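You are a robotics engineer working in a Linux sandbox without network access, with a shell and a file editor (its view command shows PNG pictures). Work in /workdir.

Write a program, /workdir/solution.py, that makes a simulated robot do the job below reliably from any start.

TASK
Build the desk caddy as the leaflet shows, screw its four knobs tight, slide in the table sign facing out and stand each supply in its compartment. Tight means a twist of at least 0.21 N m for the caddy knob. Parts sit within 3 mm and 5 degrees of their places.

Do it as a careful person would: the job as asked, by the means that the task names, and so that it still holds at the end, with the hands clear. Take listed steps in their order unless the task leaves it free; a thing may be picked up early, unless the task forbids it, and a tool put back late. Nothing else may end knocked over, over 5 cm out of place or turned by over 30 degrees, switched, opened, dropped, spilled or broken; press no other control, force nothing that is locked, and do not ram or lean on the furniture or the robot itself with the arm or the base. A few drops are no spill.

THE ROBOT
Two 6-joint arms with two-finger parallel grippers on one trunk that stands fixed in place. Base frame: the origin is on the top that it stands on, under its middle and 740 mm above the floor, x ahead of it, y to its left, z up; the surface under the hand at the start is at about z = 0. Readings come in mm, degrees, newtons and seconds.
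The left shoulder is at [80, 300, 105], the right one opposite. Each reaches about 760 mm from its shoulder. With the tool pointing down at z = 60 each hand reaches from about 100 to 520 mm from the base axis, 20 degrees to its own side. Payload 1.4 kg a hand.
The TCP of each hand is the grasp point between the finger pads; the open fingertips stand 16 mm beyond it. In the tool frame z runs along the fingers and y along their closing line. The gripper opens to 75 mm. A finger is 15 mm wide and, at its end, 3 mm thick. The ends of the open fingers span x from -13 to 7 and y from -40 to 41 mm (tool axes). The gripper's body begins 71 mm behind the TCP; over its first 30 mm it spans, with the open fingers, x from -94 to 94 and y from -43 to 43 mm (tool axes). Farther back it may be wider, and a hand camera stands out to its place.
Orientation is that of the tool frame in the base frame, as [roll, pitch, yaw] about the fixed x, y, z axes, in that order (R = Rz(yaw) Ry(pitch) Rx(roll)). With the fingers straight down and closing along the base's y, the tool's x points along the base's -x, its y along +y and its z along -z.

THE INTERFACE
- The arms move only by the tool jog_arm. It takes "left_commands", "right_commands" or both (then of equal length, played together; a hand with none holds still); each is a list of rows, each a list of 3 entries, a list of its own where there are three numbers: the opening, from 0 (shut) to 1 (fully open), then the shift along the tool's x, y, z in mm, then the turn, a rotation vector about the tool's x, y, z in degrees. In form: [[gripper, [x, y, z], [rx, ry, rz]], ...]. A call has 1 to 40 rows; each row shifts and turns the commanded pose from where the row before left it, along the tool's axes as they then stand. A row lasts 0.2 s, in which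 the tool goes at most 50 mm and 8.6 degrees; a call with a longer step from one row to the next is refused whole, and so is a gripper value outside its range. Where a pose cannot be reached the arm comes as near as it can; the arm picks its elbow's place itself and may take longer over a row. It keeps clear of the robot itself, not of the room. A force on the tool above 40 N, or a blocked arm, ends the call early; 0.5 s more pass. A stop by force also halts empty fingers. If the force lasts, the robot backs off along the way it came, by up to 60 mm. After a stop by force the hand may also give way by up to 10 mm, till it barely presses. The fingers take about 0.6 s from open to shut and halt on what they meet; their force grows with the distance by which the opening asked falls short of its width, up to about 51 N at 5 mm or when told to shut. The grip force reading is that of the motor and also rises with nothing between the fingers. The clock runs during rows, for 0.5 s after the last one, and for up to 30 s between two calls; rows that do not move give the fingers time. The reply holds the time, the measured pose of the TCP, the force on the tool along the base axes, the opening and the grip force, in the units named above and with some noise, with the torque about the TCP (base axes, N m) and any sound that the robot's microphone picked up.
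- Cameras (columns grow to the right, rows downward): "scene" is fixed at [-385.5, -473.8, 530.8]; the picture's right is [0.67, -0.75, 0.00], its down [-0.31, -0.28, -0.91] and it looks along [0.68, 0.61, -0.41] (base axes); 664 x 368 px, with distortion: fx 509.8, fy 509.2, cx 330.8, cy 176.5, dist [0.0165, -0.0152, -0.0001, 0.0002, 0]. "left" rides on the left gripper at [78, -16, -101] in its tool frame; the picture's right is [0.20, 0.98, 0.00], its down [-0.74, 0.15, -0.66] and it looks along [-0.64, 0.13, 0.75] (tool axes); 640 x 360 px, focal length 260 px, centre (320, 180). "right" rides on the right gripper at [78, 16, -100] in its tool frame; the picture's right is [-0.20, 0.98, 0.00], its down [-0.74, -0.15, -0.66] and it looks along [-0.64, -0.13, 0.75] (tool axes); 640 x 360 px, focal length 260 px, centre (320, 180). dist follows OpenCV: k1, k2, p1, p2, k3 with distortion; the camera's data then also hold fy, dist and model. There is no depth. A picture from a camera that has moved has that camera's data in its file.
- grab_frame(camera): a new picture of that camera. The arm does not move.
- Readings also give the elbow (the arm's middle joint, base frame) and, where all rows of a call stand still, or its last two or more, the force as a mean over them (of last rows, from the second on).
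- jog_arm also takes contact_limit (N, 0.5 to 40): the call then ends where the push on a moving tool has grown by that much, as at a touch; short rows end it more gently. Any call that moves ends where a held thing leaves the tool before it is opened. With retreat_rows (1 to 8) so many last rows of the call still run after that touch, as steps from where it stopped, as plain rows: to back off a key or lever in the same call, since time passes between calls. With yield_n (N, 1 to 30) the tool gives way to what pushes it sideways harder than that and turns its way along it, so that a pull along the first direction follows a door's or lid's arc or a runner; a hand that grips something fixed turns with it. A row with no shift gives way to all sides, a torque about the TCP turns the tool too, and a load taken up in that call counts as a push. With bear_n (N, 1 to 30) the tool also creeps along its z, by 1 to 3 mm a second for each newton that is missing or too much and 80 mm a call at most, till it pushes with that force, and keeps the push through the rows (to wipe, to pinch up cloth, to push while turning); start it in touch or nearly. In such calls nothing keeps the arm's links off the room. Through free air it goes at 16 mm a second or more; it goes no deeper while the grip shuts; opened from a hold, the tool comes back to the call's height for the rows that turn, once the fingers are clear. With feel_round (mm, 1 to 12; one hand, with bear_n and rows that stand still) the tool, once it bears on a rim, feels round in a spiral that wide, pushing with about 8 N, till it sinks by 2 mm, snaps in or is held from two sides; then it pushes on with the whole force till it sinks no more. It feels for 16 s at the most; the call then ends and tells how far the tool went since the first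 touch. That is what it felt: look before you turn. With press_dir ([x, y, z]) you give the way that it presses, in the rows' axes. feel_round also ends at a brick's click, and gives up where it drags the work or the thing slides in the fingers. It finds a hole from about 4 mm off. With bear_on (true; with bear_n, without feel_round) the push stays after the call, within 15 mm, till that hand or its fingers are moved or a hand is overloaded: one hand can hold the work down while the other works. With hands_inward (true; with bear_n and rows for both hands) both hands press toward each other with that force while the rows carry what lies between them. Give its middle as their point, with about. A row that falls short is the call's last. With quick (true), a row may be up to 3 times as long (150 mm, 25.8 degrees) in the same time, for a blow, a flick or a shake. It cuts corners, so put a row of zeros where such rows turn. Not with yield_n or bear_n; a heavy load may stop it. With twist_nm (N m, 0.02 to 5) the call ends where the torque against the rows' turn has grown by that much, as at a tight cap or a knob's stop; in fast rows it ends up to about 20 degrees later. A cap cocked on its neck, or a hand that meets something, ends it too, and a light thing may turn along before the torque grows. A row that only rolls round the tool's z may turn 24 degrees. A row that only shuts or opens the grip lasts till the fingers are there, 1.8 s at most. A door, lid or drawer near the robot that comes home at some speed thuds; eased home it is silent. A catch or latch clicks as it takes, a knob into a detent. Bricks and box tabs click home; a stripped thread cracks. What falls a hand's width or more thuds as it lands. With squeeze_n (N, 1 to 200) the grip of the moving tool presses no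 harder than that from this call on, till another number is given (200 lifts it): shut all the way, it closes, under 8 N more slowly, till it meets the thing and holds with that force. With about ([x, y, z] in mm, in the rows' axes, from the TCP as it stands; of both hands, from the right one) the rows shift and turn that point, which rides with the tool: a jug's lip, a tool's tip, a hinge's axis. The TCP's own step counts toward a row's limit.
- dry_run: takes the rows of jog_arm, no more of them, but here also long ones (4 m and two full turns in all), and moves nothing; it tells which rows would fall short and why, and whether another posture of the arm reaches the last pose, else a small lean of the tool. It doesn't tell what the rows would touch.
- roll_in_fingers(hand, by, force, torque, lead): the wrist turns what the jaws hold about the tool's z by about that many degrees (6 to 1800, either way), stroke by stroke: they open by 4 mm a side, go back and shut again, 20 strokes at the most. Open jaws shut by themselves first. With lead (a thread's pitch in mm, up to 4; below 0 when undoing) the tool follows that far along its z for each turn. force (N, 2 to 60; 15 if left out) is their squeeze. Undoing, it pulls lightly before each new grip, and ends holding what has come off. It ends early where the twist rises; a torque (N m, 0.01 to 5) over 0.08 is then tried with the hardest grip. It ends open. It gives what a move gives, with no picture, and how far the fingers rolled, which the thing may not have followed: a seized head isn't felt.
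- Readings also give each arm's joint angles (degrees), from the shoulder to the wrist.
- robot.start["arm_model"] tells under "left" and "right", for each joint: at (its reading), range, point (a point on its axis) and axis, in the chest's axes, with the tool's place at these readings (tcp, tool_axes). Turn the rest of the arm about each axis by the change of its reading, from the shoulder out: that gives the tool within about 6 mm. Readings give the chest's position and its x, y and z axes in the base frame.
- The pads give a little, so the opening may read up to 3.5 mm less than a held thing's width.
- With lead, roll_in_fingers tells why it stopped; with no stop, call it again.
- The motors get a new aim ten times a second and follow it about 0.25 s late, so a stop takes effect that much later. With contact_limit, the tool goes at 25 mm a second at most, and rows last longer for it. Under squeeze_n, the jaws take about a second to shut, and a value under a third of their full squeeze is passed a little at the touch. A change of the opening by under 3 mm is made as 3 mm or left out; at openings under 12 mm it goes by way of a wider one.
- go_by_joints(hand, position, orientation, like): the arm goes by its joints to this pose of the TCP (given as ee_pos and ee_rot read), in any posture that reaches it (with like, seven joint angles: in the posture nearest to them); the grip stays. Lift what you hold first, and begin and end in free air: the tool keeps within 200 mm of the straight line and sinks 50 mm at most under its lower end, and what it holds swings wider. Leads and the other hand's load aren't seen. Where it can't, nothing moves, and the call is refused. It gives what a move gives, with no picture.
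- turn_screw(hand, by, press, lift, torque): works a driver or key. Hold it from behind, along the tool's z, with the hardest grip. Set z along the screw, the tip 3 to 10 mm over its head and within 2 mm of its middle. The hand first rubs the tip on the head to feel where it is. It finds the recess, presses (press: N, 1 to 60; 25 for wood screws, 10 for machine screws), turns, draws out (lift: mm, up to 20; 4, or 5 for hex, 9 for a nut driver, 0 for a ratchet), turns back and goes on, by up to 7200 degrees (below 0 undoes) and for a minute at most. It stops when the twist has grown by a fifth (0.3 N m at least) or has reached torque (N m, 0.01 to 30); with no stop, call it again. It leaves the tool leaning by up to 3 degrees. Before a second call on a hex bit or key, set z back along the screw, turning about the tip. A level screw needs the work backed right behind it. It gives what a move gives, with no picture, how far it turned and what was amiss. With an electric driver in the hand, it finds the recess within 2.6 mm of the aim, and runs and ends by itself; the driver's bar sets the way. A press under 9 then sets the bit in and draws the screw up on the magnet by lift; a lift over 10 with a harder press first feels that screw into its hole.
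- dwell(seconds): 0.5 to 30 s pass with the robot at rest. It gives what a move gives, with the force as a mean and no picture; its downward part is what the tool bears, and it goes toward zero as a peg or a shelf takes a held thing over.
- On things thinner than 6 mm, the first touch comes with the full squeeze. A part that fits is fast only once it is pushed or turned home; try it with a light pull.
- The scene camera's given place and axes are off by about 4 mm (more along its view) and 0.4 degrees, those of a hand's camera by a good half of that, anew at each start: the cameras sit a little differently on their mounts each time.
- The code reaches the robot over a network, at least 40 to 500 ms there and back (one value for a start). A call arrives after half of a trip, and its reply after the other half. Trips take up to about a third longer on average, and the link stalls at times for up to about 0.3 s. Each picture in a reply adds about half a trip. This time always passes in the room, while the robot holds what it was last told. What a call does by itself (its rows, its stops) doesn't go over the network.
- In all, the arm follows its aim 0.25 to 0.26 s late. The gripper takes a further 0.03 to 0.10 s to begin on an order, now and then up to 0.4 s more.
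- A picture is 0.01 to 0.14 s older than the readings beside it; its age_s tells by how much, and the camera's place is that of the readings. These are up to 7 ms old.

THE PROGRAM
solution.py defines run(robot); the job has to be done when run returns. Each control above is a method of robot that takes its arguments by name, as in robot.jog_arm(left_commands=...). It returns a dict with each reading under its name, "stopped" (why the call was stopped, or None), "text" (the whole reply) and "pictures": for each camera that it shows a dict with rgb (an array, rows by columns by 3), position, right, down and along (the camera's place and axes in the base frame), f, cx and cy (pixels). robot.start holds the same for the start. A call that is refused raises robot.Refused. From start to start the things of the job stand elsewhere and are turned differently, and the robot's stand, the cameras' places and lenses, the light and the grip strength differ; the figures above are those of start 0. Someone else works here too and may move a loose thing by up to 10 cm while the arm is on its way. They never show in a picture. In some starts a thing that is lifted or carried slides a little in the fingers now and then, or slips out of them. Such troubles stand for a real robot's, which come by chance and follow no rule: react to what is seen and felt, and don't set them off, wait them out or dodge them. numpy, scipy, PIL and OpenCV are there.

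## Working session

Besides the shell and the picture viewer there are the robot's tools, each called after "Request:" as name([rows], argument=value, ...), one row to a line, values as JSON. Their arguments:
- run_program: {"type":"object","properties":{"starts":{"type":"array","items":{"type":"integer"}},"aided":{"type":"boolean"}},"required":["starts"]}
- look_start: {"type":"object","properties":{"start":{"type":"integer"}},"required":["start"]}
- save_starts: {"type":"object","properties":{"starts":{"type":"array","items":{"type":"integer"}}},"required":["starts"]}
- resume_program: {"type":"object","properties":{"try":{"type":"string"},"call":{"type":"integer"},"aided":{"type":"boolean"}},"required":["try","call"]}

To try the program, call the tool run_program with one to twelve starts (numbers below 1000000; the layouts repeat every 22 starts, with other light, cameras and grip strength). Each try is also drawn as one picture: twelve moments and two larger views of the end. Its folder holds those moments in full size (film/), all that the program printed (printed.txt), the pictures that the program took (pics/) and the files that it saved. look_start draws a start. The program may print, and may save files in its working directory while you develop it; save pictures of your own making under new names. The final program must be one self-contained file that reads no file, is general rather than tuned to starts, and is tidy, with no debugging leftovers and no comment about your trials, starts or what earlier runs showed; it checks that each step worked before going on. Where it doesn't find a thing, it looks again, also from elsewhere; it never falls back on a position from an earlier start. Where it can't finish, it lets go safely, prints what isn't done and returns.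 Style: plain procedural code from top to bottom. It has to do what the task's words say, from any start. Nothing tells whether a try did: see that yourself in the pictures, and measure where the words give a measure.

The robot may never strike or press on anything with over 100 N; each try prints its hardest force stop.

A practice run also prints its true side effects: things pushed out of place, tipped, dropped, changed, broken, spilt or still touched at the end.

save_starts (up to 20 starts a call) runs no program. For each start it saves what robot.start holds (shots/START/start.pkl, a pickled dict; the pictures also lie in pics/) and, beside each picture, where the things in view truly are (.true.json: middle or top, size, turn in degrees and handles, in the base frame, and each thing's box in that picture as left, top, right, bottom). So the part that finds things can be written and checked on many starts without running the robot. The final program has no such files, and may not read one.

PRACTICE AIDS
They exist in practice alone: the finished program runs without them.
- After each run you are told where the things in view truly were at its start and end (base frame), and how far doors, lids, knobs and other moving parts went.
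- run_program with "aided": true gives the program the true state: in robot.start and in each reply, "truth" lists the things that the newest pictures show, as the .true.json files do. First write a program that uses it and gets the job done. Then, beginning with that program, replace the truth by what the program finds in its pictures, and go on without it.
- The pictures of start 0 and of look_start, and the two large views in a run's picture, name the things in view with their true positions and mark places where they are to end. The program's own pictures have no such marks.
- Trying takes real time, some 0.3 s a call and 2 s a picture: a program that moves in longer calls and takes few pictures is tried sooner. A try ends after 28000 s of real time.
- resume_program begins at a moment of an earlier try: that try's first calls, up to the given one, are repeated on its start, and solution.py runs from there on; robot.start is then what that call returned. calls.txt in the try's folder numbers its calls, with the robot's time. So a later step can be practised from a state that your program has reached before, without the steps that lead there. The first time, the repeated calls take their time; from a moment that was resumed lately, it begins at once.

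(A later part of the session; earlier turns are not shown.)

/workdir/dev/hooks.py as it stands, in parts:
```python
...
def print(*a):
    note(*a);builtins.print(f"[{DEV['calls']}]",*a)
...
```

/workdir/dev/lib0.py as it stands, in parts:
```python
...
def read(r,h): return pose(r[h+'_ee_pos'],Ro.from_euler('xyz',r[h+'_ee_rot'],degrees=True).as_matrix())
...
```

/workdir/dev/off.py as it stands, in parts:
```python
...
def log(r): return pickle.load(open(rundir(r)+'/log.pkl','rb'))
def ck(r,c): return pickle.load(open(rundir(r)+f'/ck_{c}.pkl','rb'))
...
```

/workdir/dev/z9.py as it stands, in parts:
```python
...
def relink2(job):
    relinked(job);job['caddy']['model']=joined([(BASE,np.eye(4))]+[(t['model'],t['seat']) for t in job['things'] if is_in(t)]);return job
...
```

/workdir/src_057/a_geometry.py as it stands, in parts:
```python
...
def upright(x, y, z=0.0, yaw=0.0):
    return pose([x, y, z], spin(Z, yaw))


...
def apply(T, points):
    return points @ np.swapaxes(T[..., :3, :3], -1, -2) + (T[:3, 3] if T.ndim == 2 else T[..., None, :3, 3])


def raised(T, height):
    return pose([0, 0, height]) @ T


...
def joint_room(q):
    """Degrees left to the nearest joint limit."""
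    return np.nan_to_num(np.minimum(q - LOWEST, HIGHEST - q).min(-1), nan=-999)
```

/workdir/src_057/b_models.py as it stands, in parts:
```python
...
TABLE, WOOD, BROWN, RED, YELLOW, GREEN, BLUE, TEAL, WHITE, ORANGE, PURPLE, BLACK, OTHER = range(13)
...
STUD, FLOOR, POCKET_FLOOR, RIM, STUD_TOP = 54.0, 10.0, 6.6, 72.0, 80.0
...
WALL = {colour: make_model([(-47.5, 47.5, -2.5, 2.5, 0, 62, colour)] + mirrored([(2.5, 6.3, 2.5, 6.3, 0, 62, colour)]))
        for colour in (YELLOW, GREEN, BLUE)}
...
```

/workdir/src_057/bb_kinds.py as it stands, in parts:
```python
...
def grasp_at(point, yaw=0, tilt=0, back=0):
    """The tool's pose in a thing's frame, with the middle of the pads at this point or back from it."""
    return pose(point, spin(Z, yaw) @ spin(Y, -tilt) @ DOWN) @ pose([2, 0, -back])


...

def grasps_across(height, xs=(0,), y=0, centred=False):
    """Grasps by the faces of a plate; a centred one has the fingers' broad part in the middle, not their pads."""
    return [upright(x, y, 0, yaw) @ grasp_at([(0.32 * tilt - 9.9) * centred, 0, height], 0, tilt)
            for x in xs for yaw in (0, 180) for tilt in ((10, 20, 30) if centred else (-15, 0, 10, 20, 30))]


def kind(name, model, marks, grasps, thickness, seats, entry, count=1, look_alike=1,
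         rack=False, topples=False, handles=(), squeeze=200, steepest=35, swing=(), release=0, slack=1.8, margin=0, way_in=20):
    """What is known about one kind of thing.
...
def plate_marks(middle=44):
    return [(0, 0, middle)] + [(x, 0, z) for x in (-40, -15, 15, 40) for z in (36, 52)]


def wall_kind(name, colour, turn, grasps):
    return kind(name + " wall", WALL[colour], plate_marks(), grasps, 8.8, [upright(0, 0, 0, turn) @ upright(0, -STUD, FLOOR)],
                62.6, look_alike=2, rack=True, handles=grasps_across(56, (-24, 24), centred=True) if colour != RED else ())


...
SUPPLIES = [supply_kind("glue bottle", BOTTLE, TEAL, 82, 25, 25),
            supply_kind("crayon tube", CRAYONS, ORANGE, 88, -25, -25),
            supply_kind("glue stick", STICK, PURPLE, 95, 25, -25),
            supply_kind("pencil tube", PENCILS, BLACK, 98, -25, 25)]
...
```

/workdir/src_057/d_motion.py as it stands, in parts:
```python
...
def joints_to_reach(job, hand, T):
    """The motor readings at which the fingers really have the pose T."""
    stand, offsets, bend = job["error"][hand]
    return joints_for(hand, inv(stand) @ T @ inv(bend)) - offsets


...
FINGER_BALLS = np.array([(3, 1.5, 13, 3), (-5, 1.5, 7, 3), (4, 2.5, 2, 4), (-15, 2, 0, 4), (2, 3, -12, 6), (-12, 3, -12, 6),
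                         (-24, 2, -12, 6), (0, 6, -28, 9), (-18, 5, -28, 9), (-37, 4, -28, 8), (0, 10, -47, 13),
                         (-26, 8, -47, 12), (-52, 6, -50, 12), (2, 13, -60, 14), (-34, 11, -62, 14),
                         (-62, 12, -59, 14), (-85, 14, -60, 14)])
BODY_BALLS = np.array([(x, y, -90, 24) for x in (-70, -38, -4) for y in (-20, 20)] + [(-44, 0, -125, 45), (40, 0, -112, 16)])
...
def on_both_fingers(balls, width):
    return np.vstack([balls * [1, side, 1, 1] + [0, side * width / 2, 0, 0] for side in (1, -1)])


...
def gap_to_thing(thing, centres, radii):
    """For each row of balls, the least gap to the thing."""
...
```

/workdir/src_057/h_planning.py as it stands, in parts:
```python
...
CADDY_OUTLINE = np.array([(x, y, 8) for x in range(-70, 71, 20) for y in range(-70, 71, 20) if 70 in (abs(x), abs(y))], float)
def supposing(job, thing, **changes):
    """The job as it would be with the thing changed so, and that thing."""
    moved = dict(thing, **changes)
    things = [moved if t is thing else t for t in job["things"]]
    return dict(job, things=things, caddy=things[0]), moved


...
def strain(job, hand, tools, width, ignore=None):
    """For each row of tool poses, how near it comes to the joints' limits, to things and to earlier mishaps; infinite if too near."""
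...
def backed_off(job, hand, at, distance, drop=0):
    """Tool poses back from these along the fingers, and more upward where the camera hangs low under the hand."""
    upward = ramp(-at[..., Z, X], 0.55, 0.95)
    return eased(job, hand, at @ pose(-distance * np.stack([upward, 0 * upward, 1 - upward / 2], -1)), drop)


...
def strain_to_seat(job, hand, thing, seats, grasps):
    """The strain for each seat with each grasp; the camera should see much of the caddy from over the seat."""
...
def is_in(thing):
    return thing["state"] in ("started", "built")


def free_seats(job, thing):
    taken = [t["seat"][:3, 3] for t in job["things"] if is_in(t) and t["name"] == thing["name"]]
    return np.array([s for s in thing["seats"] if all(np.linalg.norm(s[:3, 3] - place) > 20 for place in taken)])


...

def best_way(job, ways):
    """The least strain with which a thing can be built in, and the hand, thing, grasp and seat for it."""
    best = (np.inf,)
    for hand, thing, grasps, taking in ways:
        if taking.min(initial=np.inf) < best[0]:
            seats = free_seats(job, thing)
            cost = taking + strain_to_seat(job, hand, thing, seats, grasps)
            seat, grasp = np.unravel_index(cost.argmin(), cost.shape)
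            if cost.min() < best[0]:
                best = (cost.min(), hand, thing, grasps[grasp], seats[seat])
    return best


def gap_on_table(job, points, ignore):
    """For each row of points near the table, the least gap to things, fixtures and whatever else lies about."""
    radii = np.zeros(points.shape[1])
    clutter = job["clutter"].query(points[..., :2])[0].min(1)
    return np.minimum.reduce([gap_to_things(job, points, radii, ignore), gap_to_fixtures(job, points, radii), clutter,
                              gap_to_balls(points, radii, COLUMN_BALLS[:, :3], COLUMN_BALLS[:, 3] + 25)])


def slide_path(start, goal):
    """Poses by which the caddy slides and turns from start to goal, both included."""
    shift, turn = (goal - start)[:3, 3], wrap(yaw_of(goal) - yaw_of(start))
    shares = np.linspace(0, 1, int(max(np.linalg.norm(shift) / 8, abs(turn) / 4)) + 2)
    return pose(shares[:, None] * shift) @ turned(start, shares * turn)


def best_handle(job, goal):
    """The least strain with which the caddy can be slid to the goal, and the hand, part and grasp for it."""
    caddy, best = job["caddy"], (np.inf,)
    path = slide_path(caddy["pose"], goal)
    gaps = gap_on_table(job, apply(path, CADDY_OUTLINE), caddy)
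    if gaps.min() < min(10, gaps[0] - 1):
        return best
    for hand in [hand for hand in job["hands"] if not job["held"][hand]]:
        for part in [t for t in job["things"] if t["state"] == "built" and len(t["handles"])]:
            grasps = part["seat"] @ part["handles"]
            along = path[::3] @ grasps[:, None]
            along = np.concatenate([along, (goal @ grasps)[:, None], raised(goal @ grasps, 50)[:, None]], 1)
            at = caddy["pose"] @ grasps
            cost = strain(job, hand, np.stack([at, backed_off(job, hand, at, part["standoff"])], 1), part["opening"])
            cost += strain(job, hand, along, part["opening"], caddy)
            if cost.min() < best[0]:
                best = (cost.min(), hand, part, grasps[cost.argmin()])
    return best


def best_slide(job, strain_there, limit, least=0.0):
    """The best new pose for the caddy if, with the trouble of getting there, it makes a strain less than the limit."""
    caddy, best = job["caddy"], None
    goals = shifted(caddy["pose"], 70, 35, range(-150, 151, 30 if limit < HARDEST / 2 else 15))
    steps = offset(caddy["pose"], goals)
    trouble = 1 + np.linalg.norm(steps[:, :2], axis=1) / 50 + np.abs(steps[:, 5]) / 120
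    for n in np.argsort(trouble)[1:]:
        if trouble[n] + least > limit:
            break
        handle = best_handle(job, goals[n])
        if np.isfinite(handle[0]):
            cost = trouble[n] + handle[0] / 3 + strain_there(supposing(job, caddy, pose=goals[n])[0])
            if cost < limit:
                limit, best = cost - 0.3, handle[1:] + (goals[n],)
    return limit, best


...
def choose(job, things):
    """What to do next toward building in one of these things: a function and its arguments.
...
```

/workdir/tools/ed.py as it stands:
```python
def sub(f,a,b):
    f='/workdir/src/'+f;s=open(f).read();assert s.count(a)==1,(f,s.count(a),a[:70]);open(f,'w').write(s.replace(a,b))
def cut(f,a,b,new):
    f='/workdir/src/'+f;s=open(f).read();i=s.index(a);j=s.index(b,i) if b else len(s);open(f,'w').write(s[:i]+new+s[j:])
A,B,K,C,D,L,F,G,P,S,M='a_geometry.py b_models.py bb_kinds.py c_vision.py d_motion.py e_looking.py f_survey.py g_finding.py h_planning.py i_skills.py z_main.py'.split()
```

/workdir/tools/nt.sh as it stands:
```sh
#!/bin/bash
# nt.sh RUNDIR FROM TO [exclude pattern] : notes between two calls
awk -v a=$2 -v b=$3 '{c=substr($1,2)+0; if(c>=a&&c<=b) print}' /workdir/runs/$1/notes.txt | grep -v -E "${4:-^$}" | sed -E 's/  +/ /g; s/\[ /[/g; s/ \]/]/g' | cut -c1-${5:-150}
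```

```bash
cd /workdir && cat > dev/z21.py <<'EOF'
exec(open('/workdir/dev/z9.py').read())
r,c=sys.argv[1].split(':');job=relink2(ck(r,int(c)))
caddy=job['caddy']['pose']
print([ (t['name'],t['model']['bounds'][1]) for t in job['things'] if t['name'] in [s['name'] for s in SUPPLIES]])
hand='left'
for part in [p for p in job['things'] if p['name'] in('green wall','blue wall')]:
  for x in (-32,-28,-24,-20,20,24,28,32):
    for yaw in (0,180):
      row=[]
      for tilt in (-20,-10,0,10,20,30,40):
        g=caddy@part['seat']@upright(x,0,0,yaw)@grasp_at([0.32*tilt-9.9,0,56],0,tilt)
        out=[]
        for w in (part['opening'],part['thickness']+12):
            loc=np.vstack([on_both_fingers(FINGER_BALLS,w),BODY_BALLS,[*apply(job['mount'][hand],np.array([0,0,-10])),28]])
            gs=[gap_to_thing(job['caddy'],apply(g,loc[i:i+1,:3])[None],loc[i:i+1,3])[0] for i in range(len(loc))]
            out.append(f'{min(gs):.0f}/{np.argmin(gs)%17 if np.argmin(gs)<34 else np.argmin(gs)}')
        row.append(' '.join(out)+('*' if joint_room(joints_to_reach(job,hand,g))>3 else ' '))
      if max(float(s.split('/')[0]) for s in row)>-4: print(part['name'][:5],x,yaw,' | '.join(row))
EOF
python3 dev/z21.py 057_start495:1196 | cut -c1-260; cat src/i_skills.py
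```

```text
[('glue bottle', array([ 18.96,  18.99, 130.  ])), ('crayon tube', array([ 20.46,  20.49, 102.  ])), ('glue stick', array([ 14.95,  14.99, 110.  ])), ('pencil tube', array([ 17.45,  17.49, 112.  ]))]
green 20 0 -3/2 -5/9  | -5/2 -5/2  | -2/2 -2/2  | 0/13 1/13  | -7/39 -7/39  | -16/39 -16/39  | -15/13 -15/39 
green 20 180 -17/36 -17/36* | -13/15 -12/36* | -13/12 -9/15* | -13/15 -10/15* | -4/15 -3/15* | 3/3 3/3* | 3/3 1/7 
green 24 0 -5/2 -7/9  | -2/9 -5/9  | 2/2 0/9  | 4/6 1/6  | -5/39 -5/39  | -15/39 -15/39  | -17/39 -17/39 
green 24 180 -18/36 -18/36* | -17/15 -15/15* | -14/15 -10/15* | -10/15 -7/15* | -3/16 -3/16* | 3/7 1/7* | 2/7 -1/7 
green 28 0 -3/9 -7/9  | -2/9 -5/9  | 1/6 -1/6  | 1/6 -2/6  | -2/39 -2/6  | -13/39 -13/39  | -18/39 -18/39 
green 28 180 -17/36 -17/36* | -17/15 -17/15* | -13/15 -10/15* | -6/15 -5/16* | -3/16 -3/16* | 1/4 -1/4* | 0/7 -3/7 
green 32 0 -3/9 -7/9  | -2/9 -5/6  | -1/6 -4/6  | -1/6 -4/6  | -1/6 -4/6  | -10/39 -10/39  | -17/39 -17/39 
green 32 180 -17/12 -15/12* | -17/15 -17/15* | -10/15 -9/15* | -9/16 -8/16* | -3/16 -3/16* | -0/4 -4/4  | -1/7 -5/7 
blue  -32 0 -21/15 -21/15  | -17/12 -15/12* | -8/12 -8/12* | -0/4 -4/4  | 0/4 -3/4  | -0/4 -4/4  | -1/7 -5/7 
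blue  -32 180 -3/9 -7/9* | -2/9 -5/6* | -1/6 -4/6* | -1/6 -4/6* | -1/13 -4/6* | -9/13 -9/13* | -16/13 -15/13*
blue  -28 0 -21/15 -21/15  | -17/12 -17/12* | -8/12 -8/12* | -0/12 -2/2  | 1/4 -2/4  | 1/4 -1/4  | 0/7 -3/7 
blue  -28 180 -3/9 -7/9* | -2/9 -5/9* | 1/6 -1/6* | 1/6 -2/6* | -4/13 -4/13* | -10/13 -10/13* | -17/13 -17/13*
blue  -24 0 -21/15 -21/15  | -17/12 -17/12* | -8/12 -8/12* | -0/9 -0/12  | 3/9 2/4  | 3/7 1/7  | 2/7 -1/7 
blue  -24 180 -5/2 -7/9* | -2/9 -5/9* | 2/2 0/9* | -1/10 -0/10* | -6/10 -5/13* | -10/13 -10/13* | -17/13 -17/13*
blue  -20 0 -19/15 -18/15  | -17/12 -17/12* | -8/12 -8/12* | -4/9 -2/9* | -1/9 1/9  | 2/9 3/3  | 3/3 1/7 
blue  -20 180 -3/2 -5/9* | -5/2 -5/2* | -2/2 -2/2* | -5/10 -4/10* | -10/10 -8/10* | -13/10 -12/10* | -17/10 -17/13*
# ---------------------------------------------------------------- taking and letting go

AT_GRASP = [2.2, 2.2, 2.2, 2, 2, 2.5]


def shows(job, view, thing, span):
    """Fits a standing thing to this view, looking wider if need be; tells whether it is there."""
    return locate(job, view, thing, span, 6) or locate(job, view, thing, 48, 3)


def see(job, view, thing, span=6):
    if not shows(job, view, thing, span):
        thing["state"] = "lost"
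        raise RuntimeError(f"the {thing['name']} is not where it was")


def see_held(job, view):
    thing = job["held"][view["hand"]]
    if not locate_in_hand(job, view, thing):
        raise RuntimeError(f"the {thing['name']} does not sit in the fingers as it should")


def reach_round(job, hand, thing, grasp, part):
    """Brings the open fingers to this grasp, guided by the camera; gives up if the thing stands otherwise than planned."""
    planned, lags = thing["pose"], []
    before = backed_off(job, hand, planned @ grasp, part["standoff"])
    short = inv(planned) @ backed_off(job, hand, planned @ grasp, SHORT)
    if job["opening"][hand] > part["opening"] + 10:
        set_opening(job, hand, part["opening"], rest=3)
    job["opening"][hand] = part["opening"]
    travel(job, hand, joints_to_reach(job, hand, before))
    for attempt in range(8):
        view = look(job, hand)
        see(job, view, thing, 6 if attempt else 28)
        at = thing["pose"] @ grasp
        if not is_near(planned, thing["pose"], 10):
            move_straight(job, hand, before)
            return False
        way = joints_to_reach(job, hand, np.array([thing["pose"] @ short, at, drawn_up(job, hand, at, thing)]))
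        if not attempt and not would_follow(job, hand, way):
            job["failed at"][hand].append(way[1])
            return False
        miss = offset(thing["pose"] @ short, view["tool"])
        note("reach miss", miss)
        if (np.abs(miss) < np.array([1.8, 1.5, 4, 1.3, 1.3, 1.3]) * (1 + attempt / 8)).all():
            move_straight(job, hand, at @ inv(view["tool"]) @ true_pose(job, hand, job["aim"][hand]), 8, 3)
            if settle(job, hand, at, AT_GRASP):
                return True
            break
        approach(job, hand, thing["pose"] @ short, lags, -8 * at[:3, Z])
    raise RuntimeError(f"the hand does not settle over the {thing['name']}")


def shut_on(job, hand, thickness, squeeze=200):
    """Shuts the fingers; tells whether they hold something of this thickness."""
    set_opening(job, hand, 0, rest=6, squeeze_n=squeeze)
    width = job["reading"][hand + "_gripper_width"]
    note("width", width, thickness)
    return max(1.2, thickness - 4) < width < thickness + 2.5


def take(job, hand, thing, grasp):
    """Picks up a standing thing, unless the hand has it already; tells whether it stood and is held as planned."""
    if job["held"][hand]:
        return True
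    if not reach_round(job, hand, thing, grasp, thing):
        return False
    view, planned = look(job, hand), thing["pose"]
    locate(job, view, thing, 6, 6)
    note("at grasp", offset(thing["pose"] @ grasp, view["tool"]))
    if not is_near(planned, thing["pose"], 12):
        raise RuntimeError(f"the {thing['name']} stands otherwise than it seemed")
    gently = askew(thing, grasp) > 3 and not thing["rack"]
    if not shut_on(job, hand, thing["thickness"] + askew(thing, grasp) / 6, 10 if gently else thing["squeeze"]):
        raise RuntimeError(f"the fingers missed the {thing['name']}")
    grip = flat_grip(flattened(thing, grasp), inv(thing["pose"]) @ view["tool"])
    thing.update({"state": "held", "grip": grip, "flat grip": grip, "fits": [], "taken at": thing["pose"], "tries": 0})
    job["held"][hand] = thing
    start = true_pose(job, hand, job["aim"][hand])
    move_straight(job, hand, eased(job, hand, raised(start, LIFT), start[Z, 3], -1), 8)
    move_straight(job, hand, drawn_up(job, hand, start, thing), 8, squeeze_n=thing["squeeze"])
    see_held(job, look(job, hand))
    if is_near(grip, thing["grip"], 4):
        thing["taken at"] = view["tool"] @ thing["grip"]
    return is_near(grip, thing["grip"], 8)


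def note_sag(job, hand):
    """Notes how far the free hand hangs under its aim."""
    job["sag"] = -held_up(job, hand)


def open_up(job, hand, thickness):
    """Takes the push off and opens the fingers a little."""
    carry_on(job, hand, [0, 0, held_up(job, hand) + job["sag"]])
    set_opening(job, hand, thickness + WAY_OUT, rest=3)


def let_go(job, hand):
    thing = job["held"][hand]
    open_up(job, hand, thing["thickness"])
    job["held"][hand], thing["state"] = None, "lost"
    carry_on(job, hand, [0, 0, 45], mm=12)


def touch_down(job, hand, height):
    """Lowers the held thing by this height and on till the table bears it."""
    for step in (height + 5, 3, 3, 3):
        carry_on(job, hand, [0, 0, -step], mm=4)
        if held_up(job, hand) + job["sag"] > 2.5:
            return


def set_down(job, hand, spot):
    """Puts the held thing on the table, or back in its rack."""
    thing, lags = job["held"][hand], []
    travel(job, hand, joints_to_reach(job, hand, raised(spot, 40) @ inv(thing["grip"])))
    for _ in range(3):
        see_held(job, look(job, hand))
        approach(job, hand, raised(spot, 12 + 6 * thing["rack"]) @ inv(thing["grip"]), lags, [0, 0, 10])
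    note_sag(job, hand)
    if not thing["rack"]:
        touch_down(job, hand, (true_pose(job, hand) @ thing["grip"] - spot)[Z, 3])
    elif not slide_down(job, hand, inv(job["caddy"]["pose"]) @ spot, 18, 0, 5):
        thing["taken at"] = thing["taken at"] @ upright(*job["random"].normal(0, [2.5, 1.5]))
        raise RuntimeError(f"the {thing['name']} does not go back into its rack")
    let_go(job, hand)
    thing.update(state="loose", pose=spot, rest=thing["rests"][int(spot[Z, Z] < 0.5)])
    see(job, look(job, hand), thing, 12)


def relay(job, hand, thing, grasp, spot):
    if take(job, hand, thing, grasp):
        set_down(job, hand, spot)


def slide_caddy(job, hand, part, grasp, goal):
    """Slides and turns the caddy on the table by one of its parts."""
    caddy = job["caddy"]
    if not reach_round(job, hand, caddy, grasp, part):
        return
    note_sag(job, hand)
    shut_on(job, hand, part["thickness"])
    path, aim = slide_path(caddy["pose"], goal), true_pose(job, hand, job["aim"][hand])
    drive(job, hand, joints_to_reach(job, hand, path @ inv(caddy["pose"]) @ aim))
    caddy["pose"] = levelled(true_pose(job, hand) @ inv(grasp), np.eye(4))
    open_up(job, hand, part["thickness"])
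    carry_on(job, hand, [0, 0, 50], mm=12)
    see(job, look(job, hand), caddy, 16)


# ---------------------------------------------------------------- putting things into the caddy

SEARCH = [(0, 0), (0, 0), (0, 0.8), (0, -0.8), (0.8, 0), (-0.8, 0), (0.8, 1.4), (-0.8, -1.4)]


def from_seat(job, hand, seat, q=None):
    """How far the held thing is from its seat in the caddy, along and about the seat's axes."""
    return offset(job["caddy"]["pose"] @ seat, true_pose(job, hand, q) @ job["held"][hand]["grip"])


def line_up(job, hand, place, lags):
    """Brings the held thing to this place over the caddy, guided by the camera."""
    thing, caddy = job["held"][hand], job["caddy"]
    for attempt in range(10):
        approach(job, hand, caddy["pose"] @ place @ inv(thing["grip"]), lags, [0, 0, 10])
        view = look(job, hand)
        see(job, view, caddy)
        see_held(job, view)
        miss = from_seat(job, hand, place)
        note("line up miss", miss)
        if (np.abs(miss) < np.array([0.9, 0.8, 2.5, 0.9, 0.9, 0.7 if has_heading(thing) else 9]) * (1 + attempt / 6)).all():
            return note_sag(job, hand)
    raise RuntimeError(f"the {thing['name']} does not settle over its seat")


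def lower_to(job, hand, seat, height):
    """Leads the held thing toward this height over its seat; tells how high it has come to rest."""
    carry_on(job, hand, [0, 0, height - from_seat(job, hand, seat, job["aim"][hand])[Z] + job["sag"]], mm=4)
    note("lower", height, from_seat(job, hand, seat), job["reading"][hand + "_wrist_force"])
    return from_seat(job, hand, seat)[Z]


def jiggle(job, hand, seat, size):
    """Shifts and turns the held thing a little each way, to free it from an edge."""
    frame, start = job["caddy"]["pose"] @ seat, true_pose(job, hand, job["aim"][hand])
    steps = size * np.array([(1, 0, 0), (0, 1, 0.4), (-1, 0, 0), (0, -1, -0.4), (0.7, 0.7, -0.4), (-0.7, -0.7, 0.4), (0.3, 0.3, 0), (0, 0, 0)])
    drive(job, hand, joints_to_reach(job, hand, np.array([frame @ upright(x, y, 0, yaw) @ inv(frame) @ start for x, y, yaw in steps])))
    note("jiggle", from_seat(job, hand, seat))
    return from_seat(job, hand, seat)[Z]


def slide_down(job, hand, seat, start, end, slack):
    """Leads the held thing down between two heights, freeing it where it catches; tells whether it got there."""
    for height in np.linspace(start, end, int((start - end) / 9) + 2)[1:]:
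        reached = lower_to(job, hand, seat, height - 3 * (height == end))
        allowed = height + (slack if height == end else max(slack, 3.5))
        for size in (1.3, 2.5, 4):
            if reached > allowed:
                reached = jiggle(job, hand, seat, size)
        if reached > allowed:
            return False
    return True


def enter_level(job, hand, seat, lags, _):
    entry = job["held"][hand]["entry"]
    line_up(job, hand, raised(seat, entry + 3), lags)
    return lower_to(job, hand, seat, entry - 7) < entry - 3.5


def enter_by_corner(job, hand, seat, lags, end):
    """Dips one corner of a plate into its groove, pushes it home there and brings the other corner down."""
    plate = job["held"][hand]
    half, mouth = plate["model"]["bounds"][1][X], raised(seat, plate["entry"])

    def place(x, y, z, slant, yaw):
        tilt = end * slant * np.degrees(np.arcsin(4 / half))
        return mouth @ pose([end * (half + x), y, z], spin(Z, yaw) @ spin(Y, tilt)) @ pose([-end * half, 0, 0])

    def postures(keys):
        return joints_to_reach(job, hand, job["caddy"]["pose"] @ np.array([place(*key) for key in keys]) @ inv(plate["grip"]))

    def lead(*keys):
        """Leads the plate through these places; tells the heights of its two corners over the mouth."""
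        steps = [k for a, b in zip(keys, keys[1:]) for k in np.linspace(a, b, int(np.abs(np.subtract(a, b)).max() / 1.5) + 3)[1:]]
        drive(job, hand, postures(steps) + usual_lag(lags))
        corners = apply(inv(job["caddy"]["pose"] @ mouth) @ true_pose(job, hand) @ plate["grip"], np.outer([end, -end], [half, 0, 0]))
        note("corners", corners[0, X] * end - half, corners[:, Y], corners[:, Z], job["reading"][hand + "_wrist_force"])
        return corners[:, Z]

    room, other_room = (joint_room(postures([(0, 0, z, slant, 0) for z in (-6, 13)])).min() for slant in (1, -1))
    if room < min(other_room, 3):
        end = -end
    over, dipped, level = (-1.8, 0, 3, 1, 0), (-1.8, 0, -5.5, 1, 0), (2.5, 0, -6, 0, 0)
    line_up(job, hand, place(*over), lags)
    if lead(over, dipped)[0] > -3 and lead(dipped, (-1.8, 3, -5.5, 1, 0), (-1.8, -3, -5.5, 1, 0), dipped)[0] > -3:
        return False
    if lead(dipped, (3, 0, -6, 1, 0), level).max() > -3:
        lead(level, (2.5, 0, -6, 0, 2.2), (2.5, 0, -6, 0, -2.2), level)
    return lead(level, (0, 0, -9, 0, 0)).max() < -3.5


def insert(job, hand, seat):
    """Feels for the mouth of the seat and slides the held thing in."""
    thing, lags = job["held"][hand], []
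    for attempt, (x, y) in enumerate(SEARCH):
        enter = enter_by_corner if thing["rack"] else enter_level
        if (enter(job, hand, seat @ upright(x, y), lags, (-1) ** attempt)
                and slide_down(job, hand, seat, thing["entry"] - 9, thing["release"], thing["slack"] * (1 + attempt / 4.5))):
            return
        lower_to(job, hand, seat, thing["entry"] + 12)
    raise RuntimeError(f"the {thing['name']} does not go in")


def is_seated(job, view, thing, place):
    """Tells whether the view shows the thing at this place in the caddy."""
    expected = job["caddy"]["pose"] @ place
    bodies = [dict(thing, pose=expected)] + scene(job, view, dict(thing, pose=expected))[1:]
    share = fit(view, bodies, [1, 1, 4, 1, 1, 1 if has_heading(thing) else 1e-3], stages=ROUGH_TO_FINE[1:])
    miss = offset(expected, bodies[0]["pose"])
    note("seated", thing["name"], share, colour_share(view, bodies), miss)
    return share > 0.3 and colour_match(view, bodies, share) > 0.3 and np.abs(miss).max() < 4.5


def check_seated(job, hand, thing, place):
    """Looks whether the thing that was let go sits at this place in the caddy, also from other sides."""
    view = look(job, hand)
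    for _ in range(3):
        if shows(job, view, job["caddy"], 12) and is_seated(job, view, thing, place):
            return
        view, = look_over(job, hand, apply(job["caddy"]["pose"], CADDY_OUTLINE), 1, [view]) or [view]
    raise RuntimeError(f"the {thing['name']} does not sit in its seat")


def build_in(job, thing, seat, state):
    thing.update(state=state, seat=seat)
    job["caddy"]["model"] = joined([(BASE, np.eye(4))] + [(t["model"], t["seat"]) for t in job["things"] if is_in(t)])


def build(job, hand, thing, grasp, seat):
    """Takes a thing, puts it into its seat and checks that it is there."""
    caddy, threaded = job["caddy"], bool(thing["swing"])
    if not take(job, hand, thing, grasp):
        return
    planned, grip = caddy["pose"], thing["grip"]
    travel(job, hand, joints_to_reach(job, hand, waiting_poses(job, hand, thing, planned @ seat @ inv(grip))[0]))
    view = look(job, hand)
    see(job, view, caddy, 16)
    see_held(job, view)
    if not (is_near(planned, caddy["pose"], 15) and is_near(grip, thing["grip"], 8)):
        return
    checkpoint(job, "over the seat " + thing["name"])
    thing["tries"] += 1
    move_straight(job, hand, waiting_poses(job, hand, thing, caddy["pose"] @ seat @ inv(thing["grip"]))[1], 15)
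    (start_thread if threaded else insert)(job, hand, seat)
    let_go(job, hand)
    check_seated(job, hand, thing, raised(seat, THREAD * threaded))
    build_in(job, thing, seat, "started" if threaded else "built")


# ---------------------------------------------------------------- screwing the knobs

THREAD, PULL, FREE_TURNS, MOST_TURNS = 6.0, 11, 5.6, 9
IDLE_TWIST, SNUG, TIGHT, JAMMED = 0.08, 0.12, 0.29, 0.7
AT_KNOB = [2.2, 2.2, 1.5, 2, 2, 4]


def twist_on(job, hand):
    return job["reading"][hand + "_moment"][Z]


def turn_round(job, hand, start, angles, force=0, middle=np.zeros(3), **options):
    """Turns the aim from start through these clockwise angles round a point of the tool; tells whether a twist ended that."""
    axis = pose(apply(start, middle))
    path = pressing(job, hand, axis @ pose(R=spin(Z, -angles)) @ inv(axis) @ start, force)
    allowed = np.minimum.accumulate(may_take(hand, path, job["reading"][hand + "_gripper_width"], 2, 4))
    if allowed.mean() < 0.5:
        raise RuntimeError("the hand has no room to turn the knob")
    grown = drive(job, hand, path[allowed], **options)
    note("turn", angles[-1], grown, twist_on(job, hand), job["reading"][hand + "_wrist_force"], job["reading"][hand + "_gripper_width"], (inv(job["caddy"]["pose"]) @ true_pose(job, hand))[Z, 3] - RIM - 0.6, job["reading"][hand + "_moment"][:2], np.cross((job["caddy"]["pose"] - start)[:3, 3], [0, 0, force * 0.0006])[:2], offset(start, true_pose(job, hand)))
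    return grown


def angles_up_to(degrees, step):
    return np.linspace(0, degrees, int(degrees / step + 1.99))


def comes_along(job, hand, seat):
    """Pulls lightly at the held knob; tells whether the caddy rises with it, or at least is not seen to stay."""
    caddy, knob = job["caddy"], job["held"][hand]
    for pull in (PULL, 2 * PULL):
        lower_to(job, hand, seat, THREAD + pull)
        view, fits = look(job, hand), []
        for rise in (0, pull / 2):
            seen = dict(caddy, pose=raised(caddy["pose"], rise))
            share = fit(view, [seen] + scene(job, view, caddy)[1:], [4, 4, 8, 3, 3, 3])
            fits.append((share, offset(seen["pose"] @ seat, knob["pose"])[Z]))
        note("pull", np.array(fits).ravel())
        if max(fits)[0] < 0.45 or max(fits)[1] < THREAD + pull / 2:
            return True
    return False


def start_thread(job, hand, seat):
    """Sets the knob on its stud, gives it a first turn and tries whether the thread has caught."""
    knob = job["held"][hand]
    line_up(job, hand, raised(seat, knob["entry"] + 4), [])
    lower_to(job, hand, seat, THREAD - 4)
    jiggle(job, hand, seat, 1.8)
    knob.update(state="threaded", seat=seat, turned=-knob["swing"][-1], idle=[IDLE_TWIST], twists=[0], pulls=0)
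    turn_round(job, hand, true_pose(job, hand, job["aim"][hand]), angles_up_to(knob["turned"], STROKE_STEP)[1:], middle=knob["grip"][:3, 3])
    if not comes_along(job, hand, seat):
        knob["state"] = "held"
        raise RuntimeError("the knob's thread has not caught")
    lower_to(job, hand, seat, THREAD - 1)


def is_tight(knob):
    """Whether the knob has borne enough twist; a little less will do once it has been pulled at several times."""
    twists = sorted(knob["twists"])
    return max(np.mean(twists[-3:]), twists[-1] - 0.06) > TIGHT - 0.02 * np.clip(knob["pulls"] - 2, 0, 2)


def pull_tight(job, hand, knob, start):
    """Turns a snug knob on in small steps and notes the twist beyond that of idle turning; tells whether it is snug indeed."""
    idle = max(IDLE_TWIST, np.median(knob["idle"]))
    for step in range(10):
        turn_round(job, hand, start, 3.5 * (step + np.array([0, 0.5, 1])), min(15 + knob["pulls"], PRESS))
        knob["twists"].append(twist_on(job, hand) - idle)
        if is_tight(knob):
            break
    note("PULLED", np.array(knob["twists"][-step - 1:]), idle)
    snug = max(knob["twists"][-step - 1:]) > SNUG
    knob["pulls"] += snug
    return snug


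def tighten(job, hand, knob, grasps):
    """Turns a knob through these grasps, stroke by stroke, till it is snug, and then pulls it tight."""
    caddy, stroke, snug = job["caddy"], STROKE_STEP * (len(grasps) - 1), knob["pulls"] > 0
    if not reach_round(job, hand, caddy, grasps[0], knob):
        return
    while settle(job, hand, caddy["pose"] @ grasps[0], AT_KNOB):
        if knob["turned"] > MOST_TURNS * 360:
            knob["turned"] -= 720
            raise RuntimeError("the knob does not come tight")
        if not shut_on(job, hand, knob["thickness"]):
            build_in(job, knob, None, "lost")
            raise RuntimeError("the knob is not on its stud")
        start = true_pose(job, hand, job["aim"][hand])
        if snug:
            snug = pull_tight(job, hand, knob, start)
        elif knob["turned"] + stroke < FREE_TURNS * 360:
            snug = turn_round(job, hand, start, angles_up_to(stroke, 3 * STROKE_STEP), 4, quick=True, twist_nm=JAMMED)
            knob["idle"].append(twist_on(job, hand))
        else:
            turn_round(job, hand, start, np.zeros(1), 11)
            snug = turn_round(job, hand, start, angles_up_to(stroke, STROKE_STEP)[1:], 11, twist_nm=SNUG)
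        angle = wrap(yaw_of(start @ inv(true_pose(job, hand))) - 150) + 150
        knob["turned"] += max(30, angle)
        move_straight(job, hand, turned(start, -angle), 12, 8, rest=0)
        job["opening"][hand] = knob["thickness"] + WAY_BACK
        if is_tight(knob):
            knob["state"] = "built"
            drive(job, hand, [], rest=3)
            break
        back = np.r_[[angle] * 3, np.linspace(angle, 0, int(abs(angle) / 22) + 2)]
        drive(job, hand, joints_to_reach(job, hand, raised(turned(start, -back), 1)), quick=True)
        see(job, look(job, hand), caddy, 12)
    carry_on(job, hand, [0, 0, 45], mm=12)
    see(job, look(job, hand), caddy, 12)
```

```bash
cd /workdir && cat dev/sim.py && cat > /tmp/e1.py <<'EOF'
exec(open('/workdir/tools/ed.py').read())
sub(K,'''def grasps_across(height, xs=(0,), y=0, centred=False):
    """Grasps by the faces of a plate; a centred one has the fingers' broad part in the middle, not their pads."""
    return [upright(x, y, 0, yaw) @ grasp_at([(0.32 * tilt - 9.9) * centred, 0, height], 0, tilt)
            for x in xs for yaw in (0, 180) for tilt in ((10, 20, 30) if centred else (-15, 0, 10, 20, 30))]
''','''def grasps_across(height, xs=(0,), y=0, centred=False, tilts=(10, 20, 30)):
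    """Grasps by the faces of a plate; a centred one has the fingers' broad part in the middle, not their pads."""
    return [upright(x, y, 0, yaw) @ grasp_at([(0.32 * tilt - 9.9) * centred, 0, height], 0, tilt)
            for x in xs for yaw in (0, 180) for tilt in (tilts if centred else (-15, 0, *tilts))]
''')
sub(K,'''    return kind(name + " wall", WALL[colour], plate_marks(), grasps, 8.8, [upright(0, 0, 0, turn) @ upright(0, -STUD, FLOOR)],
                62.6, look_alike=2, rack=True, handles=grasps_across(56, (-24, 24), centred=True) if colour != RED else ())
''','''    handles = grasps_across(56, (-24, 24), centred=True, tilts=(0, 5, 10, 20, 30, 38)) if colour != RED else ()
    return kind(name + " wall", WALL[colour], plate_marks(), grasps, 8.8, [upright(0, 0, 0, turn) @ upright(0, -STUD, FLOOR)],
                62.6, look_alike=2, rack=True, handles=handles)
''')
cut(P,'def best_handle(job, goal):','def best_slide(','''def free_handles(job):
    """The hands and parts by which the caddy can be taken, with the grasps and their strain."""
    for hand in [hand for hand in job["hands"] if not job["held"][hand]]:
        for part in [t for t in job["things"] if t["state"] == "built" and len(t["handles"])]:
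            grasps = part["seat"] @ part["handles"]
            at = job["caddy"]["pose"] @ grasps
            cost = strain(job, hand, np.stack([at, backed_off(job, hand, at, part["standoff"])], 1), part["opening"])
            if np.isfinite(cost).any():
                yield hand, part, grasps[np.isfinite(cost)], cost[np.isfinite(cost)]


def best_handle(job, handles, goal):
    """The least strain with which the caddy can be slid to the goal, and the hand, part and grasp for it."""
    caddy, best = job["caddy"], (np.inf,)
    path = slide_path(caddy["pose"], goal)
    gaps = gap_on_table(job, apply(path, CADDY_OUTLINE), caddy)
    if gaps.min() < min(10, gaps[0] - 1):
        return best
    for hand, part, grasps, taking in handles:
        along = np.concatenate([path[::3], [goal, raised(goal, 50)]]) @ grasps[:, None]
        cost = taking + strain(job, hand, along, part["opening"], caddy)
        if cost.min() < best[0]:
            best = (cost.min(), hand, part, grasps[cost.argmin()])
    return best


''')
sub(P,'''    caddy, best = job["caddy"], None
    goals''','''    caddy, handles, best = job["caddy"], list(free_handles(job)), None
    goals''')
sub(P,'best_handle(job, goals[n])','best_handle(job, handles, goals[n])')
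sub(P,'''def best_way(job, ways):
    """The least strain with which a thing can be built in, and the hand, thing, grasp and seat for it."""
    best = (np.inf,)
    for hand, thing, grasps, taking in ways:
        if taking.min(initial=np.inf) < best[0]:
            seats = free_seats(job, thing)
            cost = taking + strain_to_seat(job, hand, thing, seats, grasps)
''','''def strain_left(job, thing):
    """How hard the last thing will be if it comes after this one, since the nearly full caddy has hardly a handle to slide it by."""
    left = [t for t in job["things"][1:] if not is_in(t) and t["name"] != thing["name"]]
    if len(left) != 1:
        return 0
    there = supposing(job, thing, state="loose", pose=job["caddy"]["pose"] @ thing["seats"][0], margin=0)[0]
    return np.clip(min(strain_to_seat(there, hand, left[0], left[0]["seats"], left[0]["grasps"]).min() for hand in job["hands"]) - 3, 0, 6)


def best_way(job, ways):
    """The least strain with which a thing can be built in, and the hand, thing, grasp and seat for it."""
    best = (np.inf,)
    for hand, thing, grasps, taking in ways:
        if taking.min(initial=np.inf) < best[0]:
            seats = free_seats(job, thing)
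            cost = taking + strain_to_seat(job, hand, thing, seats, grasps)
            cost += strain_left(job, thing) if cost.min() < best[0] else 0
''')
EOF
python3 /tmp/e1.py; cat > dev/z22.py <<'EOF'
exec(open('/workdir/dev/z9.py').read())
for a in sys.argv[2:]:
    r,c=a.split(':');job=relink2(ck(r,int(c)));ts=[t for t in job['things'] if t['name'].startswith(sys.argv[1]) and t['state']!='built']
    t0=time.time();print(a,[(h,p['name'],len(g),c.min().round(1)) for h,p,g,c in free_handles(job)])
    try: choose(job,ts)
    except RuntimeError as e: print(e)
    print(round(time.time()-t0),'s')
EOF
python3 dev/z22.py pencil 057_start495:1196; python3 dev/z22.py "glue stick" 057_start495:1145 057_start495:1161
```

```text
exec(open('/workdir/dev/z9.py').read())
# sim.py RUN[:ck] ... : planning alone, every action taken as done, with drift
def note(*a): pass
def drift(job,rng,mm,deg,mean=0):
    c=job['caddy']
    for _ in range(20):
        T=pose([*rng.normal(0,mm,2),0])@turned(c['pose'],rng.normal(mean,deg))
        if gap_on_table(job,apply(T[None],CADDY_OUTLINE),c).min()>0: c['pose']=T;return
def chain(name,job,seed):
    rng=np.random.default_rng(seed);job['random']=np.random.default_rng(seed);job['held']=dict.fromkeys(SIDE);out=[];t0=time.time()
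    for kinds in STEPS:
        names=[k['name'] for k in kinds]
        while True:
            left=[t for t in job['things'] if t['name'] in names and t['state']!='built']
            if not left: break
            if any(t['state']=='lost' for t in left): return 'LOST '+left[0]['name']
            job['troubles']=0;forget_failures(job)
            for n in range(25):
                before=pickle.dumps(job)
                try: action,plan=choose(job,left)
                except RuntimeError:
                    job['troubles']+=1;out.append('!'+left[0]['name'][:6])
                    for t in left:
                        if t['state']=='lost': t['state']='loose'
                    if job['troubles']==1: open(f'/workdir/v/stuck_{name}_{seed}_{len(out)}.pkl','wb').write(before)
                    if job['troubles']>4: return 'STUCK '+' '.join(out)
                    continue
                job['at work']=plan[0]
                if action is build:
                    build_in(job,plan[1],plan[3],'started' if plan[1]['swing'] else 'built');drift(job,rng,1.5,1)
                elif action is relay:
                    out.append('r:'+plan[1]['name'][:6]);plan[1].update(pose=pose([*rng.normal(0,2,2),0])@plan[3],rest=plan[1]['rests'][int(plan[3][Z,Z]<.5)])
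                elif action is slide_caddy:
                    out.append('s:'+left[0]['name'][:6]);job['caddy']['pose']=plan[3];drift(job,rng,4,4)
                else:
                    drift(job,rng,9,10,-5)
                    if rng.random()<.6: plan[1]['state']='built'
                if any(t['state']=='built' for t in left): break
            else: return 'LOOP '+' '.join(out)
    return f'ok {time.time()-t0:.0f}s '+' '.join(out)
if 'sim.py' in sys.argv[0]:
  for a in sys.argv[2:]:
    r,_,c=a.partition(':');c=int(c) if c else min(int(f.split('_')[-1][:-4]) for f in glob.glob(rundir(r)+'/ck_*.pkl'))
    job=relink2(ck(r,c));job['caddy']['model']=job['caddy']['model'] if any(is_in(t) for t in job['things']) else BASE
    print(a,'L%d'%(int(r.split('start')[1])%22),chain(r,job,int(sys.argv[1])),flush=True)
057_start495:1196 [('left', 'blue wall', 2, np.float64(1.9))]
direct pencil tube inf
choice building_plans slide_caddy left blue wall 0.0 [273.68 232.96   0.57] -46.48
33 s
057_start495:1145 [('left', 'yellow wall', 3, np.float64(1.2)), ('left', 'blue wall', 5, np.float64(2.9)), ('right', 'yellow wall', 2, np.float64(1.4))]
direct glue stick inf
choice building_plans slide_caddy left yellow wall 10.0 [308.69 237.31   0.4 ] 27.61
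39 s
057_start495:1161 [('left', 'yellow wall', 5, np.float64(1.5)), ('left', 'blue wall', 2, np.float64(1.9)), ('right', 'yellow wall', 2, np.float64(1.1))]
direct glue stick 10.45
choice building_plans slide_caddy right yellow wall 30.0 [273.87 233.24   0.04] -46.49
43 s
```

```bash
cd /workdir && bash tools/nt.sh 057_start482 755 790 "zzzz" 200 | tail -40; sed -n '765,771p' runs/057_start482/calls.txt | cut -c1-300
```

```text
[758 1196s] locate caddy 0.88 0.78 [-7.69 -6.67 0.14 -0.19 0.08 -7.6]
[758 1196s] CHECKPOINT before knob
[758 1196s] direct knob 2.62
[758 1196s] choice building_plans build right knob 0.0 [54. -54. 72.6] -120.0
[759 1197s] eased way 0.0
[762 1206s] locate knob 0.94 0.95 [1.21 2.77 0.63 -0.17 0.72 0.]
[763 1206s] reach miss [-2.14 -1.47 -14.52 -0.4 -5.14 0.4]
[764 1209s] lag [0.21 0.26 0.02 0.13 0.1 0.2] [0.49 -1.66 1.8]
[765 1209s] locate knob 0.94 0.96 [-0.83 -2.99 1.7 -0.03 -0.22 -0.]
[765 1209s] reach miss [-0.26 4.63 3.52 0.01 0.59 -0.01]
[766 1211s] lag [0.14 -0.13 -0.54 -0.09 0.21 0.41] [1.3 -1.02 1.09]
[767 1211s] locate knob 0.95 0.96 [-0.31 0.24 -0.18 0.18 -0.26 -0.]
[767 1211s] reach miss [0.28 -0.76 -0.91 0.3 0.25 0.28]
[768 1213s] STOPPED jog_arm stopped in row 4 (right hand): the arm was blocked (forearm on something outside); the commanded pose is now the measured one
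[768 1213s] Trouble: stopped in row 4 (right hand): the arm was blocked (forearm on something outside)
[769 1214s] CHECKPOINT before knob
[769 1214s] direct knob 4.73
[769 1214s] choice building_plans relay right knob 20.0 [367.6 -16.72 0.] -101.65
[770 1225s] eased way 0.0
[774 1236s] locate knob 0.85 0.54 [0.42 2.34 -2.99 0.32 -0.7 0.]
[775 1236s] reach miss [-3.09 -1.59 -15.08 0.84 -0.7 0.66]
[776 1238s] lag [0.16 -0.19 0.11 0.35 0.24 0.31] [1.14 0.19 0.63]
[777 1238s] locate knob 0.84 0.6 [0.11 -0.31 -1.21 -0.28 0.12 -0.]
[777 1238s] reach miss [-0.52 -1.13 -0.75 0.42 0.49 0.]
[778 1240s] settle [-0.34 0.52 -1.84 -0.1 0.06 -0.2]
[779 1240s] locate knob 0.6 0.67 [0.04 -0.17 -1.11 0.11 -0.21 0.]
[779 1240s] at grasp [0.24 0.45 -2.83 0.02 -0.14 -0.16]
[780 1242s] width 26.4 27.6
[783 1245s] in hand knob 0.33 0.54 [-0.3 1.73 3.68 28.51 -14.96 0.37] [-0.3 1.73 3.68 28.51 -14.96 0.37]
[783 1245s] CHECKPOINT before knob
[783 1245s] direct knob inf
[783 1245s] choice building_plans relay right knob 12.38 [250.39 -482.88 0.] 55.22
[786 1255s] in hand knob 0.67 0.81 [0.05 0.2 -0.81 4.08 -3.83 0.07] [-0.94 0.78 -0.78 4.75 -2.68 0.]
[787 1258s] lag [-0.26 0.06 -0. 0.11 -0.22 -0.33] [0.91 0.21 -0.14]
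[788 1258s] in hand knob 0.81 0.81 [0.33 0.38 0.59 -0.79 -0.01 -0.] [-0.71 0.99 0.59 -0.76 0.04 -0.]
[789 1260s] lag [-0.32 0.11 -0.23 -0.14 -0.16 -0.33] [1.3 0.41 0.54]
[790 1260s] in hand knob 0.79 0.79 [0.11 0.17 0.24 -0.36 0.23 -0.] [-0.77 0.97 0.53 -0.72 0.27 -0.]
765 1208.9 s grab_frame
766 1211.0 s jog_arm
767 1211.1 s grab_frame
768 1213.0 s jog_arm
769 1213.8 s jog_arm
770 1224.9 s go_by_joints
771 1225.2 s dry_run
```

```bash
cd /workdir && cat > /tmp/a.py <<'EOF'
exec(open('/workdir/dev/z9.py').read())
L=log('057_start482')
for l in L:
    if l[0]=='call' and 766<=l[1]<=769:
        print(l[1],l[2],{k:(len(v) if isinstance(v,list) else v) for k,v in l[3].items()});print(l[4]['text'][:900]);print()
EOF
python3 /tmp/a.py; for r in runs/057_*; do echo $r; grep -h "Trouble" $r/printed.txt; done
```

```text
766 jog_arm {'right_commands': 7}
t: 1211.0
left_ee_pos: [258.9, 355.8, 338.0]
left_ee_rot: [179.8, 50.7, -164.9]
left_wrist_force: [-0.3, 0.5, -0.2]
left_moment: [-0.05, 0.03, 0.0]
left_gripper_width: 0.0
left_finger_force: 38.2
left_joint angles: [-16.0, -30.7, 0.0, 84.8, 75.2, 89.4, -0.6]
left_elbow: [-50.0, 268.1, 332.0]
right_ee_pos: [516.1, -376.5, 44.8]
right_ee_rot: [-178.7, 3.5, 179.5]
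right_wrist_force: [9.9, -1.3, 2.0]
right_moment: [-0.05, 0.04, -0.08]
right_gripper_width: 47.9
right_finger_force: 0.1
right_joint angles: [-8.5, 57.1, 0.0, 37.8, 81.5, 90.8, -8.0]
right_elbow: [299.0, -336.1, 248.0]
right joints allow a turn about the tool's z of: [130.0, -110.0]
chest position: [-0.2, -0.1, 105.1]
chest axes: [[1.0, 0.0, 0.0], [0.0, 1.0, 0.0], [0.0, 0.0, 1.0]]

767 grab_frame {'camera': 'right'}
taken

768 jog_arm {'right_commands': 4}
t: 1213.0
left_ee_pos: [258.9, 355.8, 338.0]
left_ee_rot: [179.8, 50.7, -164.9]
left_wrist_force: [-1.3, 0.1, -0.9]
left_moment: [0.0, 0.0, 0.0]
left_gripper_width: 0.0
left_finger_force: 38.6
left_joint angles: [-16.0, -30.7, 0.0, 84.8, 75.2, 89.4, -0.6]
left_elbow: [-50.0, 268.1, 332.0]
right_ee_pos: [512.1, -376.0, 45.1]
right_ee_rot: [-178.9, 0.8, -179.9]
right_wrist_force: [9.3, -1.0, 2.9]
right_moment: [0.02, -0.01, -0.01]
right_gripper_width: 47.9
right_finger_force: 0.0
right_joint angles: [-8.4, 61.1, 0.0, 30.5, 87.5, 91.0, -8.5]
right_elbow: [309.1, -336.9, 233.1]
right joints allow a turn about the tool's z of: [130.0, -110.0]
the right forearm leant on something, up to 58 N
chest position: [-0.1, -0.1, 105.1]
chest axes: [[1.0, 0.0001, 0.0001], [-0.0001, 1.0, 0.0], [-0.0001, 0.0, 1.0]]
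hardest press of base, trunk or arm so far: 57 N
stops so far: 1
stopped in row 4 (right ha

769 jog_arm {'right_commands': 1}
t: 1213.8
left_ee_pos: [258.9, 355.8, 338.0]
left_ee_rot: [179.8, 50.7, -164.9]
left_wrist_force: [-0.2, 0.5, 0.0]
left_mean force: [0.2, -0.23, 0.05]
left_moment: [0.0, -0.01, 0.01]
left_gripper_width: 0.0
left_finger_force: 38.5
left_joint angles: [-16.0, -30.7, 0.0, 84.8, 75.2, 89.4, -0.6]
left_elbow: [-50.0, 268.1, 332.0]
right_ee_pos: [512.0, -375.7, 44.9]
right_ee_rot: [-178.9, 0.8, -179.8]
right_wrist_force: [6.3, -0.7, 1.7]
right_mean force: [5.61, -0.75, 2.02]
right_moment: [0.0, -0.01, 0.01]
right_gripper_width: 47.9
right_finger_force: 0.0
right_joint angles: [-8.4, 61.1, 0.0, 30.5, 87.5, 90.9, -8.5]
right_elbow: [308.0, -337.2, 233.0]
right joints allow a turn about the tool's z of: [130.0, -110.0]
the right forearm leant on something, up to 9 N
chest position: [-0.2, -0.1, 105.1]
chest axes: [[1.0, 0.0, 0.0], [0.0, 1.0, 0.0], [0.0, 0.0, 1.0]]
hardest press of base, trunk or 

runs/057_start471
[280] Trouble: no hand can get on with the post
[281] Trouble: no hand can get on with the post
runs/057_start482
[768] Trouble: stopped in row 4 (right hand): the arm was blocked (forearm on something outside)
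runs/057_start484
runs/057_start486
[970] Trouble: a pose is out of reach
runs/057_start488
runs/057_start490
runs/057_start492
runs/057_start495
[1196] Trouble: no hand can get on with the pencil tube
[1197] Trouble: no hand can get on with the pencil tube
[1220] Trouble: no hand can get on with the pencil tube
[1221] Trouble: no hand can get on with the pencil tube
[1222] Trouble: no hand can get on with the pencil tube
[1223] Trouble: no hand can get on with the pencil tube
[1246] Trouble: no hand can get on with the pencil tube
[1247] Trouble: no hand can get on with the pencil tube
[1248] Trouble: no hand can get on with the pencil tube
```

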